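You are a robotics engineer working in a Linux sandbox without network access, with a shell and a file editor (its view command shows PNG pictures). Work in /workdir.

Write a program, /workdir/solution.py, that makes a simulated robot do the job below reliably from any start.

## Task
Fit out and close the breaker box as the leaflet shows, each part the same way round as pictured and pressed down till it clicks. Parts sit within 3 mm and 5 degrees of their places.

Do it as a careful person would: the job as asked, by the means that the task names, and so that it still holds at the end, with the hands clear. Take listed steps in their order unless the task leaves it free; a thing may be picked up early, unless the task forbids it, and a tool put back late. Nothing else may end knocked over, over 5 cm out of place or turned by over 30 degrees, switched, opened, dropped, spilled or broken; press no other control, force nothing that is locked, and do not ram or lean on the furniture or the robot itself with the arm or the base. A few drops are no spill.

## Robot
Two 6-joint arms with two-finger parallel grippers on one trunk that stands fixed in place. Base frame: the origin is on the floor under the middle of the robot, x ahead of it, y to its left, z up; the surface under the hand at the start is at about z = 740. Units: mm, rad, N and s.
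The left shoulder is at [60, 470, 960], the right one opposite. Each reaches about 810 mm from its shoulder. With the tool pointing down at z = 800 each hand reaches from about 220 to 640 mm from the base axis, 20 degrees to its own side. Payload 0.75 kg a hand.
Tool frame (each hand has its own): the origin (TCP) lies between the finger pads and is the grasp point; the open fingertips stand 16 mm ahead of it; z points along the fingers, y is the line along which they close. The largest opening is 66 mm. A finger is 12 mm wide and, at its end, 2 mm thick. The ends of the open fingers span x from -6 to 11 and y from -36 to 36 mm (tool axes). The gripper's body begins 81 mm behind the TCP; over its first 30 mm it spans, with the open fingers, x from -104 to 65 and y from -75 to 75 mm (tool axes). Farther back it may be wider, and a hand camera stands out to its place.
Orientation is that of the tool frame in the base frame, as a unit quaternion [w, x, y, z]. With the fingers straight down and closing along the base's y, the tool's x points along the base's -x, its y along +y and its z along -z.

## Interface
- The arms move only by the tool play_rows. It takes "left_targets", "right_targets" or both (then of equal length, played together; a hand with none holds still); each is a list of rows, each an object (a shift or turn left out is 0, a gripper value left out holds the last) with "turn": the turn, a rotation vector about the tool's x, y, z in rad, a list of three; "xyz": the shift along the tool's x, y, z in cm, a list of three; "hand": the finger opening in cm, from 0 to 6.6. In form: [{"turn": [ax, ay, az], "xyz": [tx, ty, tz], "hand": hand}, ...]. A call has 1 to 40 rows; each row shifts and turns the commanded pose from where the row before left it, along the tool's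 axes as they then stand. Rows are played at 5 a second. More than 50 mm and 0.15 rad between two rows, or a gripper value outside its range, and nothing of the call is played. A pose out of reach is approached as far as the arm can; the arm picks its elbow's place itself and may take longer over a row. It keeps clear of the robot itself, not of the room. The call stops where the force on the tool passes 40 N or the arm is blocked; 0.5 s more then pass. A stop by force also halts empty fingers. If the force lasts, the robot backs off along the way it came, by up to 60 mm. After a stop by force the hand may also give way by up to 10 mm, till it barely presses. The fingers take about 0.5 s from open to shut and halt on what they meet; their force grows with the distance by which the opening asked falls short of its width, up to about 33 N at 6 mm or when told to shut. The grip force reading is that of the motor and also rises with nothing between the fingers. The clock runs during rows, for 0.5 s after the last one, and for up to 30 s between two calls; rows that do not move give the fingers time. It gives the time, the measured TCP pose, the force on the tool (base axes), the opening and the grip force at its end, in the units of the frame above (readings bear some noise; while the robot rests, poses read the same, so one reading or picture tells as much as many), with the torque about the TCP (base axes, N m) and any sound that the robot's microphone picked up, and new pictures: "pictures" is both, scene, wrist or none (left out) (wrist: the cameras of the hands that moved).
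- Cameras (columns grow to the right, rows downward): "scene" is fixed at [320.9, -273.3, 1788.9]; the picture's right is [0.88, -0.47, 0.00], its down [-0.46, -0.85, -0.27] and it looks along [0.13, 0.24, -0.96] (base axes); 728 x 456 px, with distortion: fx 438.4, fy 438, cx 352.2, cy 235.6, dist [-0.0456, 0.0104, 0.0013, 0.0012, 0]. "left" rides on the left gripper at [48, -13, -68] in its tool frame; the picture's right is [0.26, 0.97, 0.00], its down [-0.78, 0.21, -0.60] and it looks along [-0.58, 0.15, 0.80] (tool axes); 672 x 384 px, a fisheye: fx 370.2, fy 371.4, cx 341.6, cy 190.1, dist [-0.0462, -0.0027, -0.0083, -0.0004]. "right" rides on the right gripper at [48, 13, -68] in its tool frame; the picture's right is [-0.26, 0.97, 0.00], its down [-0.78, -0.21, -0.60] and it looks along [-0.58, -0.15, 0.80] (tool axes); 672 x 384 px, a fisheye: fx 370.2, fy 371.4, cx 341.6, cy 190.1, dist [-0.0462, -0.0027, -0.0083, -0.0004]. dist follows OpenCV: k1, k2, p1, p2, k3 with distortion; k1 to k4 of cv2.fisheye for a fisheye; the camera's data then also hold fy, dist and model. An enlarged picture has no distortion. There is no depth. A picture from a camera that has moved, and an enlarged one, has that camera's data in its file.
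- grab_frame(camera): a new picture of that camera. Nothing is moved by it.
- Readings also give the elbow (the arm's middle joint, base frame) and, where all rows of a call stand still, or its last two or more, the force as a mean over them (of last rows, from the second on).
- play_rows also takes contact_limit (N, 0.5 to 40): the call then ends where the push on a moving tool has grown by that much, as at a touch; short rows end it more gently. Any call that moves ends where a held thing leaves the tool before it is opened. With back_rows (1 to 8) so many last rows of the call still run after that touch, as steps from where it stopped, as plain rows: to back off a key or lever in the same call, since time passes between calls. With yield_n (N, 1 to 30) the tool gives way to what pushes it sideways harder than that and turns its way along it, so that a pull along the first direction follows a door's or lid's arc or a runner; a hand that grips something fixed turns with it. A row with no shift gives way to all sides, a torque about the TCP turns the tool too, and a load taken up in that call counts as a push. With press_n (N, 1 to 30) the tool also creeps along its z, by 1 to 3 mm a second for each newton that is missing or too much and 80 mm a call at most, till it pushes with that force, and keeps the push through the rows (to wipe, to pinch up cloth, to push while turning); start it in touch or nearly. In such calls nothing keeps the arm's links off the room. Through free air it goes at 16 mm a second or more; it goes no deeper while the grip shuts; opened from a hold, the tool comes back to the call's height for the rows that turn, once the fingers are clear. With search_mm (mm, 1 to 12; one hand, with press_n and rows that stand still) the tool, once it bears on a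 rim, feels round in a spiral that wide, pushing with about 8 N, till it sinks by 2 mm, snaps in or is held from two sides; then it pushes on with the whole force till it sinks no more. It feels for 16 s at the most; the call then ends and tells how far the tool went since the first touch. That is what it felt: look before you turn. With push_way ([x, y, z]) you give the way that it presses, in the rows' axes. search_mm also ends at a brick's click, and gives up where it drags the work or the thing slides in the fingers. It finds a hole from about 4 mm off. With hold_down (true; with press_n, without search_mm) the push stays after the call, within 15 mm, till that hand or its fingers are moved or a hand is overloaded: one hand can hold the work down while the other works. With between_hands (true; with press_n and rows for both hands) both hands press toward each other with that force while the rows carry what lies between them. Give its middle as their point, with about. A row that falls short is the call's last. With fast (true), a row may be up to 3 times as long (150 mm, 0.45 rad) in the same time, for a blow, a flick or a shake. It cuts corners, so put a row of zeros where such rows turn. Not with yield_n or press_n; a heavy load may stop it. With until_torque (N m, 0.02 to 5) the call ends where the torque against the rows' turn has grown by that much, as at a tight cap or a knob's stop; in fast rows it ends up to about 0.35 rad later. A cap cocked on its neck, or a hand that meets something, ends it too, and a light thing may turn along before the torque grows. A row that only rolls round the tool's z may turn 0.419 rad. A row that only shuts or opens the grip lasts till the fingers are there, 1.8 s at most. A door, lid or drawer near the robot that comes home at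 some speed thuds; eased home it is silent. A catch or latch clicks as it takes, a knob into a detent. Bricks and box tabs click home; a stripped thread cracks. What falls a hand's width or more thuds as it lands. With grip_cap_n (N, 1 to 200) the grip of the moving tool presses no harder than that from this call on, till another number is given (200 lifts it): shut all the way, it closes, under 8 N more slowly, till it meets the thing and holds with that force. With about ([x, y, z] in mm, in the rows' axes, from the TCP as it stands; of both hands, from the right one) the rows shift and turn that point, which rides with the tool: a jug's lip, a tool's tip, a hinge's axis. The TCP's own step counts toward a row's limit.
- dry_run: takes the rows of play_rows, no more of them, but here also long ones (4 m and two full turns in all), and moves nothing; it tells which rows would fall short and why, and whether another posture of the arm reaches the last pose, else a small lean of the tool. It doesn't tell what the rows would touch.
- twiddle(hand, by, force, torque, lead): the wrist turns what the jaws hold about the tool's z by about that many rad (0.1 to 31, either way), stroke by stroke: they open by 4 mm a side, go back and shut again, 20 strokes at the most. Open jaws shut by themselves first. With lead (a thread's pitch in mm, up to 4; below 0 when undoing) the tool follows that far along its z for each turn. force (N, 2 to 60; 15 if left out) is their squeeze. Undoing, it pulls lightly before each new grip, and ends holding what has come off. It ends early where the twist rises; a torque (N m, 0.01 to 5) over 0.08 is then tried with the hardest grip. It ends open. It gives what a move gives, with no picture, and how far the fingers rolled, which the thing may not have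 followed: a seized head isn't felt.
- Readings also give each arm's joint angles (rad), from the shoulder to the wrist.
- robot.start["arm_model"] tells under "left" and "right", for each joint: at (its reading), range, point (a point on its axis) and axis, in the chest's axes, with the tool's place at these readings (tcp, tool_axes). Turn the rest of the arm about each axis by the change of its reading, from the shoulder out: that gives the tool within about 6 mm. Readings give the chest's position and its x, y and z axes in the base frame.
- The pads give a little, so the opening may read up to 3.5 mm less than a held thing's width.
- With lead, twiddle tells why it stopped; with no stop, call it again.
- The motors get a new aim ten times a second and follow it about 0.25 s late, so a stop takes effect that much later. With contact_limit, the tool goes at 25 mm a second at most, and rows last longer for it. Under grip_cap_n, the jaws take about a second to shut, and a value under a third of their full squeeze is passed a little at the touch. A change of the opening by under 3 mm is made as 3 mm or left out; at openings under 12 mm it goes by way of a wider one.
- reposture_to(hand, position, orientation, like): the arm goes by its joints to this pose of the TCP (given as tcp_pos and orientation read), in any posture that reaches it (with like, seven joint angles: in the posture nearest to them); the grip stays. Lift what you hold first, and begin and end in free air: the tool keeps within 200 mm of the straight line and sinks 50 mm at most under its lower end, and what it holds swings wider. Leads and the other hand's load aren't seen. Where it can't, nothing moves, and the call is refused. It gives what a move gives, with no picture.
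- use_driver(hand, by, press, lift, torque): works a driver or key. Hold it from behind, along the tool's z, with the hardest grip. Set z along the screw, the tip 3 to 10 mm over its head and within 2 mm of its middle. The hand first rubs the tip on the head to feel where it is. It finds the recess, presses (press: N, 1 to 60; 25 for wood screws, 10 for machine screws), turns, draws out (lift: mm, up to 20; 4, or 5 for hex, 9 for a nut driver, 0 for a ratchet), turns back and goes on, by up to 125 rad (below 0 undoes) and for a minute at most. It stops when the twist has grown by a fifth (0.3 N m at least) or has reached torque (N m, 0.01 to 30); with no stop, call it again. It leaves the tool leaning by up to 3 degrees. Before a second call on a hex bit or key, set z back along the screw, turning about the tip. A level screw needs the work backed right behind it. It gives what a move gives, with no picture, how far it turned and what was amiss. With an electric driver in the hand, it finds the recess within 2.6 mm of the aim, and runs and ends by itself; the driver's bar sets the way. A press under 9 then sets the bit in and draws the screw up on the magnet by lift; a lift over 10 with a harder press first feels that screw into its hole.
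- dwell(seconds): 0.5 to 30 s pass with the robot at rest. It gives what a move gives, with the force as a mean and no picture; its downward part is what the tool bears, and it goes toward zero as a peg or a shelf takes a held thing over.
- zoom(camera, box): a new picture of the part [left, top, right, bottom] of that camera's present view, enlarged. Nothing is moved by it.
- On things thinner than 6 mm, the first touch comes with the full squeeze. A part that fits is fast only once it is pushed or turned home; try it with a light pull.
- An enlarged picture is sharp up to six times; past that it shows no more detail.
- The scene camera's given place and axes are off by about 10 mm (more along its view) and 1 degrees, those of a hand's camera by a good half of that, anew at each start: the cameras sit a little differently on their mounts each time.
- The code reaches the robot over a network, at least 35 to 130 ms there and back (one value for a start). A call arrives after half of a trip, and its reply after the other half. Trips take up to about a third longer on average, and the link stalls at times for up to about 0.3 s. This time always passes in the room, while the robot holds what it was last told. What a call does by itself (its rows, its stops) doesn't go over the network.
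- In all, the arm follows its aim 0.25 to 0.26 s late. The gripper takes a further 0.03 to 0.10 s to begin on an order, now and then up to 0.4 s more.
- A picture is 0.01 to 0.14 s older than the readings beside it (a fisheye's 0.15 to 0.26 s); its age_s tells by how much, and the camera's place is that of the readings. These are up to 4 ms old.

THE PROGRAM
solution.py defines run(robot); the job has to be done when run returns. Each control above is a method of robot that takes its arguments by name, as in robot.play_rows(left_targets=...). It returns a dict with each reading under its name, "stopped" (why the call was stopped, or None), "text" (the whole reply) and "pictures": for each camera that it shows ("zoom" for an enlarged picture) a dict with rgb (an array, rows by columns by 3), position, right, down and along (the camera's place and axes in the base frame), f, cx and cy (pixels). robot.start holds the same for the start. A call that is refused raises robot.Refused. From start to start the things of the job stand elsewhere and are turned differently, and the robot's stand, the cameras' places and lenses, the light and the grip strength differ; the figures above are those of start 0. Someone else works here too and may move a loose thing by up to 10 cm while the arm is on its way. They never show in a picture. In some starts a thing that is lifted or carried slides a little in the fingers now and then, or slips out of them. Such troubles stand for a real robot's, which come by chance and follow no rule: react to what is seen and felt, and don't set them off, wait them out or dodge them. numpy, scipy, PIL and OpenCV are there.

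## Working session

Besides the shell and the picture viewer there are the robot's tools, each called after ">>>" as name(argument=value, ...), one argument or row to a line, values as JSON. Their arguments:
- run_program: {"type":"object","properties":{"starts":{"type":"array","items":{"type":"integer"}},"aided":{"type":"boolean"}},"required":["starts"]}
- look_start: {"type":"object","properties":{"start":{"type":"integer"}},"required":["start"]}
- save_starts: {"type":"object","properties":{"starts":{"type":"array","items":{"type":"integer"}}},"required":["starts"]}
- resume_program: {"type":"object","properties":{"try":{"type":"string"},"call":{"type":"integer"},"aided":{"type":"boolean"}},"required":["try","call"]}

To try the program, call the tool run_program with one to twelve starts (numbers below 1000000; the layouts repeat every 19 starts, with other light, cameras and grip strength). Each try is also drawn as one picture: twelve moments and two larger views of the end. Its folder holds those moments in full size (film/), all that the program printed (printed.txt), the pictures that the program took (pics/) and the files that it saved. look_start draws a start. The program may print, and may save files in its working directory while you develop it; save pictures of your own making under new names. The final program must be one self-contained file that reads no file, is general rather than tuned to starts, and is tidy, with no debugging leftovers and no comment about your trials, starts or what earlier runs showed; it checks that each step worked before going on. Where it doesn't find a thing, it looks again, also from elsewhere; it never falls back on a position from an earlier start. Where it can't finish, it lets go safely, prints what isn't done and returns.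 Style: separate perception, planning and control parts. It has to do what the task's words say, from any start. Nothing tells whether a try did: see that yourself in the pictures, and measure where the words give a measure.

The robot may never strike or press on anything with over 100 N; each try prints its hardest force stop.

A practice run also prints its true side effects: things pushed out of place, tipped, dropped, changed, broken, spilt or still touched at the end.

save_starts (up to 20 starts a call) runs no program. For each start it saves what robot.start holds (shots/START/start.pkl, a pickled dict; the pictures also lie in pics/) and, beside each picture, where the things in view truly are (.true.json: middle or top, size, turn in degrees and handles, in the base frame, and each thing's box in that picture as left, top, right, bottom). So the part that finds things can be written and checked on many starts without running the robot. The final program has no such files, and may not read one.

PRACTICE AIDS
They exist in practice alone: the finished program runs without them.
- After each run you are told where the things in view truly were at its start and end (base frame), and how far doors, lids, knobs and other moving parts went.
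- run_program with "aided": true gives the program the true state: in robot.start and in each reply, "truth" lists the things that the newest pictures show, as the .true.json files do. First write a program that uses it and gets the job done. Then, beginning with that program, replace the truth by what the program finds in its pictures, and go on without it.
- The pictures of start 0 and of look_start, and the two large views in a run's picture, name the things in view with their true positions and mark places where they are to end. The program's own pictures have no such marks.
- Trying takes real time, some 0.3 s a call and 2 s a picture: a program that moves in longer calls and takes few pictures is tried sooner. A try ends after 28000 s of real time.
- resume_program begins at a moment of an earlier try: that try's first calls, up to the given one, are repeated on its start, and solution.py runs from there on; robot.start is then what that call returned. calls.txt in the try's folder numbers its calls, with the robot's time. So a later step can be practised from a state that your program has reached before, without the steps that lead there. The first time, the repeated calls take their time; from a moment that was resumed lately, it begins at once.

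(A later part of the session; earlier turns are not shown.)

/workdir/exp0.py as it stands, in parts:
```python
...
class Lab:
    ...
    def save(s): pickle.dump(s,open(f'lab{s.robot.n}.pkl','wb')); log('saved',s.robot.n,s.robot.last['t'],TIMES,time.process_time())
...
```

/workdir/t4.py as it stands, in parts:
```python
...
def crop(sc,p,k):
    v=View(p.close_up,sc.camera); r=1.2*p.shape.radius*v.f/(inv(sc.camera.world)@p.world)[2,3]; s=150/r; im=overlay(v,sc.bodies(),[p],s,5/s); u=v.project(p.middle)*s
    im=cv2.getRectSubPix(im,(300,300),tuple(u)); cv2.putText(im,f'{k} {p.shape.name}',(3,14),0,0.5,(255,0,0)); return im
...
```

View /workdir/runs/057_start268/film.png

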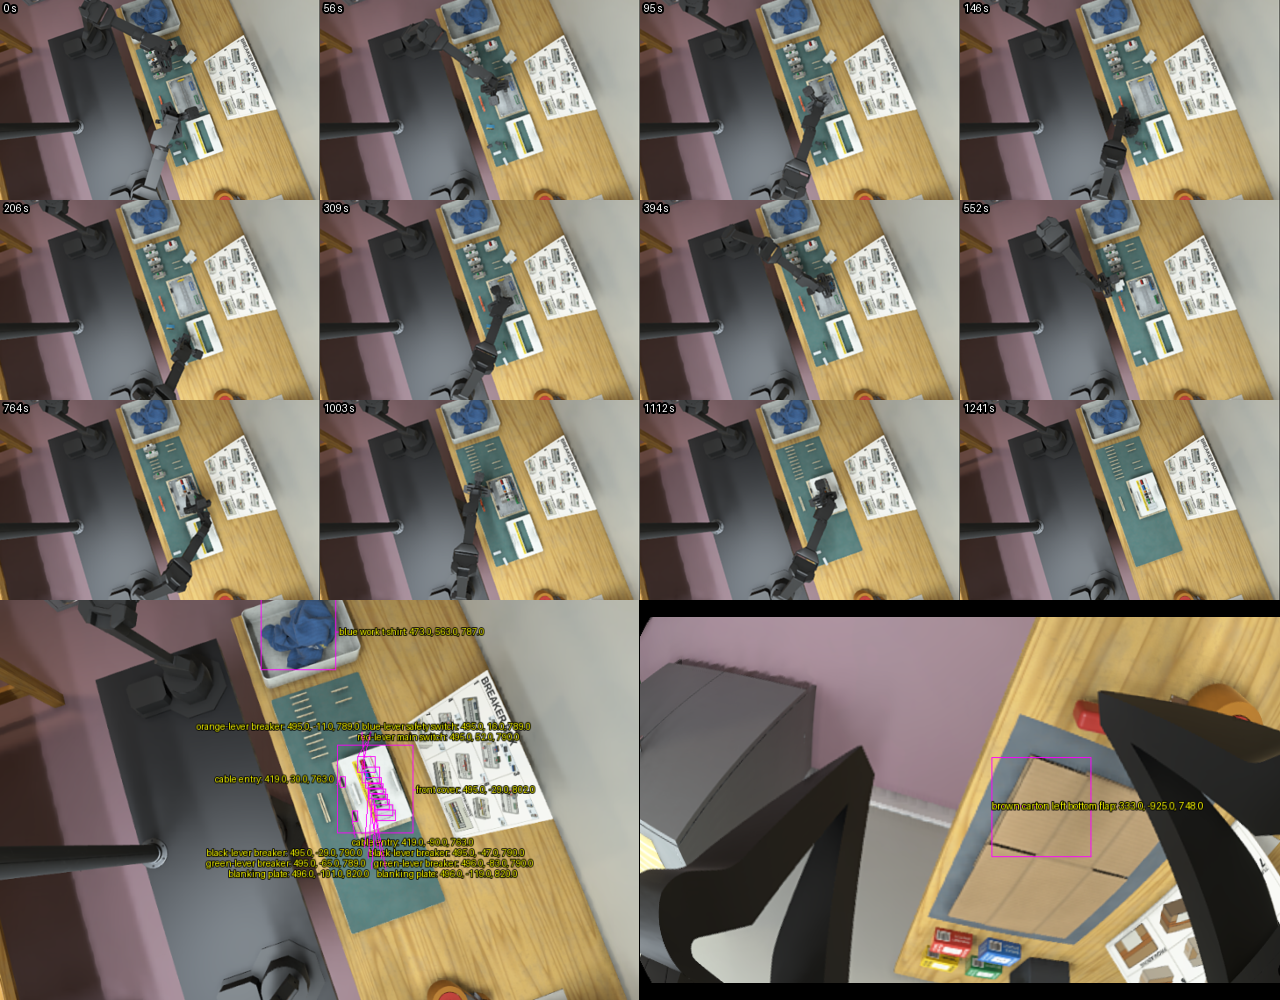

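```bash
cd /workdir; ls runs/057_start268 runs/057_start268/film; ls runs/057_start268/pics | wc -l; for s in 267 270 276 275 271; do echo == $s; cat runs/057_start$s/printed.txt; done; head -5 runs/057_start267/calls.txt; df -h /workdir | tail -1
```

```text
runs/057_start268:
calls.txt
film
film.png
pics
printed.txt
solution.py

runs/057_start268/film:
00_0s.png
01_56s.png
02_95s.png
03_146s.png
04_206s.png
05_309s.png
06_394s.png
07_552s.png
08_764s.png
09_1003s.png
10_1112s.png
11_1241s.png
304
== 267
Setback: the right arm was stopped: stopped in row 9 (right hand): the held thing left the tool; the commanded pose is now the measured one
The breaker box is fitted out and closed.
== 270
Setback: the left arm was stopped: stopped in row 6 (left hand): the held thing left the tool; the commanded pose is now the measured one
Setback: the right arm was stopped: stopped in row 5 (right hand): the held thing left the tool; the commanded pose is now the measured one
The breaker box is fitted out and closed.
== 276
Setback: the right arm was stopped: stopped in row 8 (right hand): the held thing left the tool; the commanded pose is now the measured one
The breaker box is fitted out and closed.
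== 275
Setback: the blanking plate does not go home
The breaker box is fitted out and closed.
== 271
Setback: the main switch is not where it was
The breaker box is fitted out and closed.
1 8.6 s play_rows
2 12.2 s play_rows
3 13.0 s reposture_to
4 21.6 s play_rows
5 24.4 s play_rows
/dev/vda        252G   45G   37G  56% /
```

```bash
cd /workdir && python3 - <<'E'
from PIL import Image
import glob,os
im=Image.open('runs/057_start268/film/09_1003s.png'); print(im.size)
calls=[(i+1,l.split()[1]) for i,l in enumerate(open('runs/057_start268/calls.txt')) if 'zoom' in l or 'grab' in l]
print(len(calls)); fs=sorted(glob.glob('runs/057_start268/pics/*.png'),key=lambda f:int(os.path.basename(f).split('_')[0])); print(len(fs),fs[:3],fs[-3:])
w,h=im.size
im.crop((int(w*.48),int(h*.33),int(w*.68),int(h*.63))).resize((870,820),Image.LANCZOS).save('tmp/e268.png')
E
```

```text
(640, 400)
149
152 ['runs/057_start268/pics/000_scene.png', 'runs/057_start268/pics/000_left.png', 'runs/057_start268/pics/000_right.png'] ['runs/057_start268/pics/890_zoom.png', 'runs/057_start268/pics/894_zoom.png', 'runs/057_start268/pics/907_zoom.png']
```

View /workdir/tmp/e268.png

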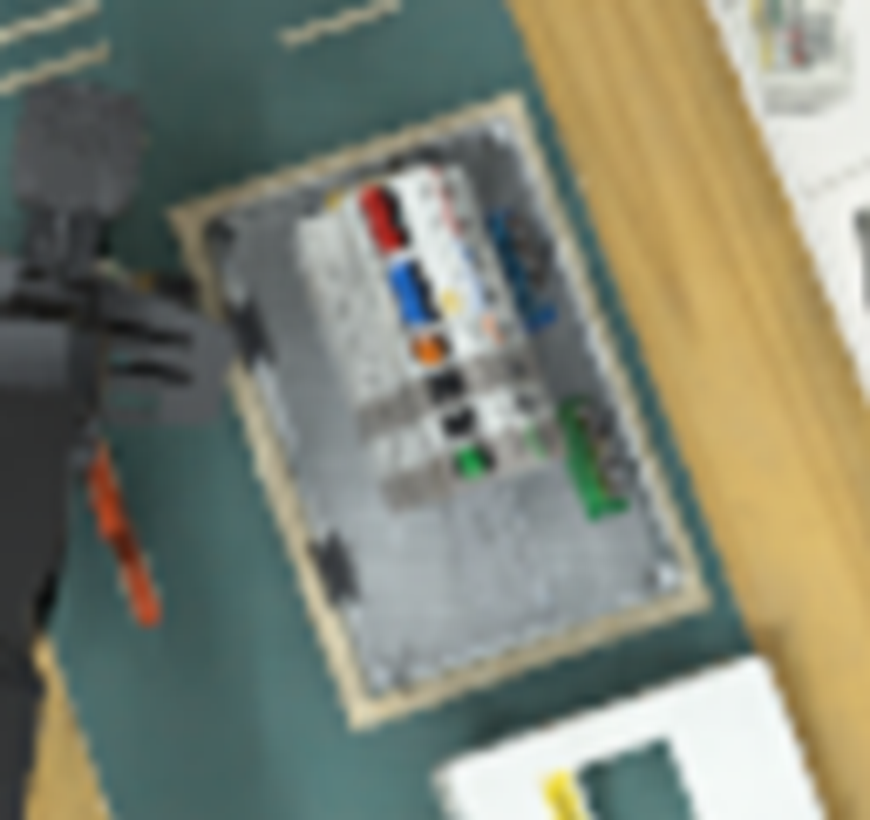

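```bash
cd /workdir
grep -nE "#|print\(|open\(|import " solution.py | grep -v "# ====" | cut -c1-170; grep -niE "trial|start [0-9]|earlier|debug|truth|aided|TODO|run [0-9]" solution.py
```

```text
7:import contextlib
8:import functools
9:import itertools
10:from typing import NamedTuple
12:import cv2
13:import numpy as np
14:from scipy.linalg import block_diag
15:from scipy.ndimage import maximum_filter1d
16:from scipy.spatial import ConvexHull, KDTree
17:from scipy.spatial.transform import Rotation
21:# Geometry
106:# Models
148:STANDS = [(-65, 180 + 50 * i, 10) for i in range(5)] + [(75, 215, 19), (75, 345, 19)]  # x, y, half gap
215:TIP = np.array([2.7, 0, 14])  # where the fingers pinch, in the tool's frame
397:# The leaflet: each part, in the order of fitting, with its place in the base.
407:# Where a part is lined up before it enters its seat, and where a fingertip may press on it.
415:# Where a part is aimed, try by try.  One in the row clicks only right against its neighbour.
422:# Kinematics
555:# Perception: fitting models to pictures
558:# Each material's hue as (log red/green, log blue/green), its scatter in hue and in saturation,
559:# and the range of its log brightness.
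568:GLARE = 0  # the code of an overexposed pixel
897:# Perception: finding parts
1127:        self.fit = 0          # how well it fitted the views in which it was found
1128:        self.gripped = None   # its pose in the hand when it was taken
1129:        self.missed = []      # grasps that have failed
1130:        self.refusals = 0     # how often it has gone into its seat without a click
1131:        self.tries = 0        # how often it has been offered to its seat
1132:        self.fast = False     # whether it has withstood a pull
1133:        self.margin = 0.02    # for the busbar: by how much this way round has fitted the views better than the other,
1134:        self.reversal = BUSBAR_WAYS[1]  # and the move that leads from this way to the other
1194:    if shape is BUSBAR and part.local[2, 2] < 0.7:  # Aslant on one face, it looks much as it does flat on the other.
1210:# Perception: the whole scene
1216:    AREA = np.array([[-230, -540], [310, 500]])       # what the scene camera is asked to show
1217:    WORKSPACE = np.array([[-230, -540], [310, 452]])  # beyond this the hands keep high, whatever it shows
1267:        for axis, count in ((Y, 4), (X, 2), (Y, 4)):  # One rail passes for another, so the fit is begun in many places.
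1517:# Planning
1520:LONGEST_REACH = 586  # from shoulder to wrist
1608:    MARGINS = ((0.8, 0.7, np.inf), (3, 2, 1.5), (6, 3, 0.4))  # sideways, downward, cost if not kept
1820:STATIONS = [drawn_out(distance) for distance in (0, 40, 70, 110, 145)]  # at none can a cable entry catch on the rails
1966:# Control: one arm
1984:    GIVE = np.array([4.0, 3.0, 4.0, 20.0, 15.0, 30.0]) / 1000  # rad per N m
1986:    SAG = np.array([[0, -66, -29, -150, -80, 0], [0, -16, -30, -150, -70, 0]]) / 1000  # rad per m of lever
1988:    DEEPEST = 12  # how far a press can take the tool beyond its goal without anything giving way
2228:# Control: handling things
2292:        if self.scene.missing(shape):  # It is nowhere else, so the places in doubt get another chance.
2378:        except Stopped:  # The robot may take the parting for a slip.
2457:            if circled:  # A part stays where it clicks, and the busbar needs a row without gaps.
2475:        # Nothing guides the first plate down: it is lowered a little off its neighbour and then slid up to it.
2492:            if went_in and shape is ENTRY or shape is PLATE:  # A plate may have rolled in the fingers unseen.
2545:# The job
2556:        self.open_lines = dict.fromkeys(LEAFLET)  # each with the station at which it is to be done
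2558:        self.troubles = (Setback, robot.Refused, ValueError, IndexError, cv2.error)  # the last three: a useless picture
2636:            # A cable entry looks the same upside down, and only the missing click gives that away.
2695:                print('Setback:', setback)
2731:        print(f'Giving up: {setback}.')
2736:    print('Not done: ' + ', '.join(undone) if undone else 'The breaker box is fitted out and closed.')
```

```bash
cd /workdir && awk '/^# Control/{f=1} f' solution.py | awk '/^class Hands/{g=1} g' | awk '/^# The job/{exit} {print}' | head -420
```

```text
class Hands:
    """The skills of the two arms, of which one works at a time while the other rests."""

    def __init__(self, scene):
        self.scene, self.arms = scene, scene.arms

    def look(self, arm, base_doubt=1):
        arm.send([arm.aim])
        view = glance(self.scene, arm, base_doubt)
        if arm.load:
            if arm.opening < 3:
                raise Setback(f'the {arm.load.shape.name} slipped out')
            refit_held(self.scene, arm.load, view)
            if arm.load.shape is BUSBAR:
                check_way_round(self.scene, arm.load, view)
        return view

    def travel(self, arm, goal, opening=None, lowest=30):
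        up, down = Room(self.scene.relief()).route(arm, goal, arm.opening if opening is None else opening, lowest)
        if opening is not None and len(up) > 1:
            arm.swing(up[1:])
        arm.swing((up[1:] if opening is None else []) + down[:1] + down, opening)
        with contextlib.suppress(arm.robot.Refused):
            arm.sync()

    def rest(self, working=None):
        for arm in self.arms:
            if arm is not working and not arm.at_rest:
                self.travel(arm, arm.model.forward(arm.home), lowest=150)

    def hover(self, arm, tool, opening=None, least=0):
        """Brings the hand to a safe height over a pose, and returns that height."""
        self.rest(arm)
        height = max(least, Room(self.scene.relief()).headroom(tool, arm.opening if opening is None else opening, arm.load))
        goal = within_reach(arm, shifted(tool, height * Z), LONGEST_REACH + 4)
        shift, turn = apart(arm.tool, goal)
        if shift < 20 and turn < 12 * DEG:
            arm.glide(goal, opening=opening)
        else:
            self.travel(arm, goal, opening, 150 if arm.at_rest else 30)
        return height

    def look_round(self, arm, sights):
        """Views from the hand's camera; a sight is the fingertips' place, bearing, lean and roll, as for the left arm."""
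        self.rest(arm)
        for point, bearing, lean, roll in sights:
            tool = leaning_tool(np.multiply(point, (1, arm.side, 1)), bearing * arm.side, lean, roll * arm.side)
            arm.swing([arm.joints_for(within_reach(arm, tool, 570))])
            yield self.look(arm)

    def calibrate(self, arm):
        """Shows the board to the hand's camera from several sides."""
        sights = [((-20, 60, 190), -30, 0, 0), ((0, 20, 130), -45, 25, 60), ((0, 60, 120), -45, 20, -70),
                  ((-40, 250, 150), 0, 0, 0), ((-40, 120, 170), -20, 15, 30), ((0, 150, 150), -30, 25, -30)]
        if not any(len(arm.model.sightings) >= 4 for _ in self.look_round(arm, 2 * sights)):
            raise Setback(f"the {arm.name} hand's camera does not find the board")

    def search_for(self, shape):
        """Looks over the table with the hands' cameras for a part that the scene camera does not show."""
        sights = [((x, y, 210), 0, 0, 0) for x, y in ((80, 340), (80, 170), (60, 20), (-130, 60), (-130, 300))]
        self.scene.discover_best(view for arm in self.arms for view in self.look_round(arm, sights))
        if self.scene.missing(shape):  # It is nowhere else, so the places in doubt get another chance.
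            self.scene.phantoms = []

    def close_on(self, arm, tool, width):
        """Goes down to a grasp from above it and shuts the fingers."""
        arm.settle(shifted(tool, arm.miss(tool, TIP)[2] * Z), TIP, (1.5, 1.5, 5), 5)
        arm.glide(shifted(tool, 7 * Z), 5)
        arm.lower(tool, TIP, 0)
        if arm.miss(tool, TIP)[2] < 5:
            arm.settle(tool, TIP, (1.3, 1.3, 1.5), 5)
        if np.linalg.norm(arm.miss(tool, TIP)) > 4.5:
            raise Setback('the fingers were held up')
        opening, reached = arm.opening, arm.tool
        arm.grip(0)
        if not -3.5 < arm.opening - width < 2:
            failure = Empty if arm.opening < 1 else Setback
            arm.grip(opening)
            raise failure('the fingers did not take hold as planned')
        return reached

    def approach(self, part, transfer):
        """Goes to a lying part and looks at it from there.  Returns the hold to take it with."""
        scene, hold = self.scene, transfer.take(part.world)
        for _ in range(4):
            if np.isinf(hold.cost):
                break
            arm, tool = hold.arm, part.world @ hold.grasp
            self.hover(arm, tool, transfer.room.opening(tool, hold.width), 30)
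            view = self.look(arm)
            hands = [frame for a in self.arms for frame in a.fingers + a.links]
            if not (part.close_up and scene.relocate(part, [view, View(part.close_up, scene.camera, hands)])
                    or scene.relocate(part, [view])):
                scene.dismiss(part)
                raise Setback(f'the {part.shape.name} is not where it was')
            part.local = part.shape.nearest(part.local, tool @ inv(hold.grasp))
            if part.shape is BUSBAR:
                check_way_round(scene, part, view)
            hold = transfer.take(part.world, hold)
            shift, turn = apart(tool, part.world @ hold.grasp)
            if hold.arm is arm and shift < 15 and turn < 25 * DEG and np.isfinite(hold.cost):
                return hold
        part.missed.append(hold.grasp)
        raise Setback(f'there is no hold on the {part.shape.name}')

    def pick(self, part, transfer):
        """Lifts a part.  Returns the hold as it has turned out."""
        arm, grasp, width, cost = self.approach(part, transfer)
        tool = part.world @ grasp
        opening = transfer.room.opening(tool, width)
        if abs(opening - arm.opening) > 3 or apart(arm.tool, tool)[1] > 4 * DEG:
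            self.hover(arm, tool, opening)
        part.missed.append(grasp)
        try:
            reached = self.close_on(arm, tool, width)
        except Empty:
            self.scene.dismiss(part)
            raise
        slack = difference(tool @ pose(TIP), reached @ pose(TIP)) * (1, 0, 1, 0, 1, 0)
        part.parent, part.local = arm.hand, pose(TIP) @ inv(nudged(grasp @ pose(TIP), slack))
        arm.load, part.close_up, part.gripped, part.missed = part, None, part.local, []
        self.lift(arm, part)
        self.look(arm)
        shift, turn = apart(grasp @ pose(TIP), inv(part.local) @ pose(TIP))
        return Hold(arm, grasp if shift < 3 and turn < 5 * DEG else inv(part.local), width, cost)

    def lift(self, arm, part):
        """Raises what the fingers have taken; a part that proves fast in the base is left there."""
        start = arm.tool
        seats = [pose(place) for shape, place in LEAFLET if shape is part.shape
                 and np.linalg.norm(apply(self.scene.base.local, place + shape.middle) - part.middle) < 6]
        for height in (15, 30) if seats else (30,):
            arm.glide(shifted(start, height * Z), 6)
            if seats and arm.miss(start, TIP)[2] < height - (5 if part.shape.radius < 40 else 9):
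                arm.glide(start, 4)
                part.parent, part.local, part.fast = self.scene.base, seats[0], True
                self.let_go(arm, part)
                raise Setback(f'the {part.shape.name} is fast in its seat')

    def let_go(self, arm, part):
        """Opens the fingers round a part and lifts them clear."""
        arm.grip(Room(self.scene.relief(part)).opening(arm.tool, arm.opening + 1))
        if part.parent is arm.hand:
            part.attach(None)
        arm.load = None
        try:
            self.withdraw(arm)
        except Stopped:  # The robot may take the parting for a slip.
            self.withdraw(arm)

    def withdraw(self, arm):
        height = Room(self.scene.relief()).headroom(arm.tool, arm.opening, arm.load)
        arm.glide(within_reach(arm, shifted(arm.tool, height * Z), LONGEST_REACH + 4), 8)

    def give_up(self, arm):
        """Lowers any load onto what is beneath it, lets go and takes the hand clear."""
        if arm.load:
            drop = Room(self.scene.relief()).gap_below(arm.tool, arm.opening, arm.load)
            with contextlib.suppress(Stopped):
                arm.glide(shifted(arm.tool, -max(drop, 0) * Z), 4)
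            arm.load.attach(None)
        arm.load = None
        arm.grip(arm.opening + 12)
        self.withdraw(arm)

    def put_away(self, arm):
        """Puts down what a hand still holds, opens it and takes it clear."""
        part = arm.load
        if part and arm.opening < 3:
            self.scene.parts.remove(part)
            part = arm.load = None
        arm.relax()
        if not part:
            arm.grip(max(arm.opening + 4, 14))
        self.withdraw(arm)
        if part:
            self.look(arm)
            hold = Hold(arm, inv(part.local), arm.opening + 1, 0)
            self.set_down(arm, Room(self.scene.relief()).nearest_place(part, hold))

    def line_up(self, arm, place, offset, within):
        """Holds the load at an offset from a place (a frame), as seen by the hand's camera."""
        for _ in range(3):
            goal = shifted(place.world, offset) @ inv(arm.load.local)
            arm.settle(goal, arm.load.local[:3, 3], np.maximum(within, (2, 2, 3)), 4)
            self.look(arm)
            before, goal = goal, shifted(place.world, offset) @ inv(arm.load.local)
            shift, turn = apart(before, goal)
            if shift < 3 or turn > 60 * DEG:
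                break
        if turn > 60 * DEG or not np.isfinite(posture_costs(arm, place.world @ inv(arm.load.local), 0.3)):
            raise Setback(f'the {arm.load.shape.name} has turned in the fingers')
        arm.settle(goal, arm.load.local[:3, 3], within, 8)

    def set_down(self, arm, place):
        part = arm.load
        height = self.hover(arm, place @ inv(part.local))
        self.line_up(arm, Frame(place), height * Z, (0.6, 0.6, 3) if part.shape is BUSBAR else (2, 2, 4))
        goal, point = place @ inv(part.local), apply(part.local, part.shape.middle)
        if part.shape is BUSBAR:
            arm.work_in(goal, point)
        else:
            arm.lower(goal, point, 1.5)
        arm.relax()
        self.let_go(arm, part)
        part.local = shifted(place, (part.middle - apply(place, part.shape.middle)) * (1, 1, 0))

    def seems_seated(self, arm, seat):
        self.look(arm)
        middle = pose(arm.load.shape.middle)
        error = difference(seat.world @ middle, arm.load.world @ middle)
        return (abs(error) < (1.3, 1.8, 3, 6 * DEG, 4 * DEG, 4 * DEG)).all()

    def check_base(self, arm):
        """Looks where the base is, which slides easily when a part rubs on it."""
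        self.scene.find_base()
        self.look(arm, 2)

    def push_in(self, arm, seat, gap, in_row, clicks):
        """Lowers the load a gap off a seat, slides it up to that and presses.  Returns whether it went in."""
        part = arm.load
        goal, point = seat.world @ inv(part.local), part.local[:3, 3]
        circled = arm.work_in(shifted(goal, gap), point)
        if arm.miss(goal, point)[2] > 4:
            return False
        if arm.clicks == clicks and in_row and (circled or gap.any()):
            if circled:  # A part stays where it clicks, and the busbar needs a row without gaps.
                self.check_base(arm)
                goal, point = seat.world @ inv(part.local), part.local[:3, 3]
            arm.slide(goal, point)
        arm.press(goal, point, FIRST_PUSHES.get(part.shape, 30) + 4 * min(part.refusals, 2), clicks)
        if arm.clicks <= clicks and arm.miss(goal, point)[2] < -arm.DEEPEST:
            raise Setback(f'the {part.shape.name} gave way in the fingers')
        return True

    def insert(self, arm, seat):
        """Presses the load into its seat (a frame in the base) and lets go.  Returns False, still holding it, if it cannot."""
        part, shape, clicks, pops = arm.load, arm.load.shape, arm.clicks, len(arm.pops)
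        lead = np.array(LEAD_INS.get(shape, MODULE_LEAD_IN))
        aside = lead * (1, 1, 0)
        height = self.hover(arm, shifted(seat.world, aside) @ inv(part.local))
        if height > lead[2] + 10 and aside.any() or height > lead[2] + 20:
            self.line_up(arm, seat, aside + height * Z, (1.5, 1.5, 5))
        biases = PLATE_BIASES if shape is PLATE else ROW_BIASES if aside.any() else BIASES
        # Nothing guides the first plate down: it is lowered a little off its neighbour and then slid up to it.
        gap = -2 * Y * (shape is PLATE and all(p.shape is not PLATE for p in self.scene.fitted()))
        for bias in np.roll(biases, -part.tries, 0):
            part.tries += 1
            arm.glide(shifted(seat.world, lead + 3 * Z) @ inv(part.local), 8)
            self.line_up(arm, seat, lead[2] * Z + 0.25 * aside + bias + gap / 2, (0.8, 0.8, 2.5))
            went_in = self.push_in(arm, Frame(shifted(seat.local, bias), seat.parent), gap, aside.any(), clicks)
            refused = arm.clicks == clicks and len(arm.pops) == pops
            part.refusals += went_in and refused
            stubborn = part.refusals > 2 and shape is not PLATE
            if arm.clicks > clicks or went_in and (not refused or shape is COVER or stubborn and self.seems_seated(arm, seat)):
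                part.parent, part.local = seat.parent, seat.local
                self.let_go(arm, part)
                return True
            arm.relax()
            arm.glide(shifted(arm.tool, (lead[2] + 3 - (part.world - seat.world)[2, 3]) * Z), 5)
            self.check_base(arm)
            if went_in and shape is ENTRY or shape is PLATE:  # A plate may have rolled in the fingers unseen.
                break
        return False

    def press_home(self, part, spot):
        """Presses on a spot of a seated part with the fingertips, where they can get at it."""
        arm, tool, _, cost = plan_touch(self.scene, apply(part.world, spot))
        if np.isfinite(cost):
            height, clicks = self.hover(arm, tool, 0), arm.clicks
            self.look(arm)
            arm.settle(shifted(tool, height * Z), TIP, (1, 1, 4), 6)
            arm.lower(tool, TIP, 7)
            arm.press(tool, TIP, 33, clicks)
            self.withdraw(arm)

    def nudge(self, transfer):
        """Pushes a part a little way with the fingertips, to where it is easier to take."""
        arm, tool, stroke = plan_nudge(self.scene, transfer)
        height = self.hover(arm, tool, 0)
        self.look(arm)
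        arm.settle(shifted(tool, height * Z), TIP, (2, 2, 5), 4)
        arm.glide(shifted(tool, 7 * Z), 5)
        arm.lower(tool, TIP, 0)
        arm.glide(shifted(tool, stroke), 3)
        arm.glide(shifted(tool, stroke - 8 * unit(stroke)), 4)
        self.withdraw(arm)

    def drag_base(self, station):
        """Takes the base by its front and slides it to a station; the front is raised over the nest's rim."""
        scene, base = self.scene, self.scene.base
        handle = next((p for p in scene.parts if p.shape is COVER and p.parent is base), base)
        arm, grasp, width, cost = plan_base_hold(scene, handle, station)
        if np.isinf(cost):
            raise Setback('there is no hold on the base')
        self.hover(arm, handle.world @ grasp, width + 14, 40)
        self.look(arm)
        self.close_on(arm, handle.world @ grasp, width)
        grasp = inv(base.local) @ handle.world @ grasp
        grasp = shifted(grasp, arm.miss(base.local @ grasp, TIP) * (0, 1, 1))
        outward = base.local[0, 3] - station[0, 3]
        goal = shifted(station, -X if 1.5 < outward < 10 else 1.5 * X)
        way = [tipped(base.local, 7), tipped(goal, 7)] if outward > 10 else [tipped(goal, 5 if outward < -10 else 2)]
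        try:
            arm.haul(np.array(way + [goal]) @ grasp)
        finally:
            base.local = shifted(station, arm.miss(station @ grasp, TIP) * X)
        arm.relax()
        arm.grip(width + 12)
        arm.glide(within_reach(arm, shifted(arm.tool, 60 * Z)), 8)
        self.look(arm, 3)


# ======================================================================================
```

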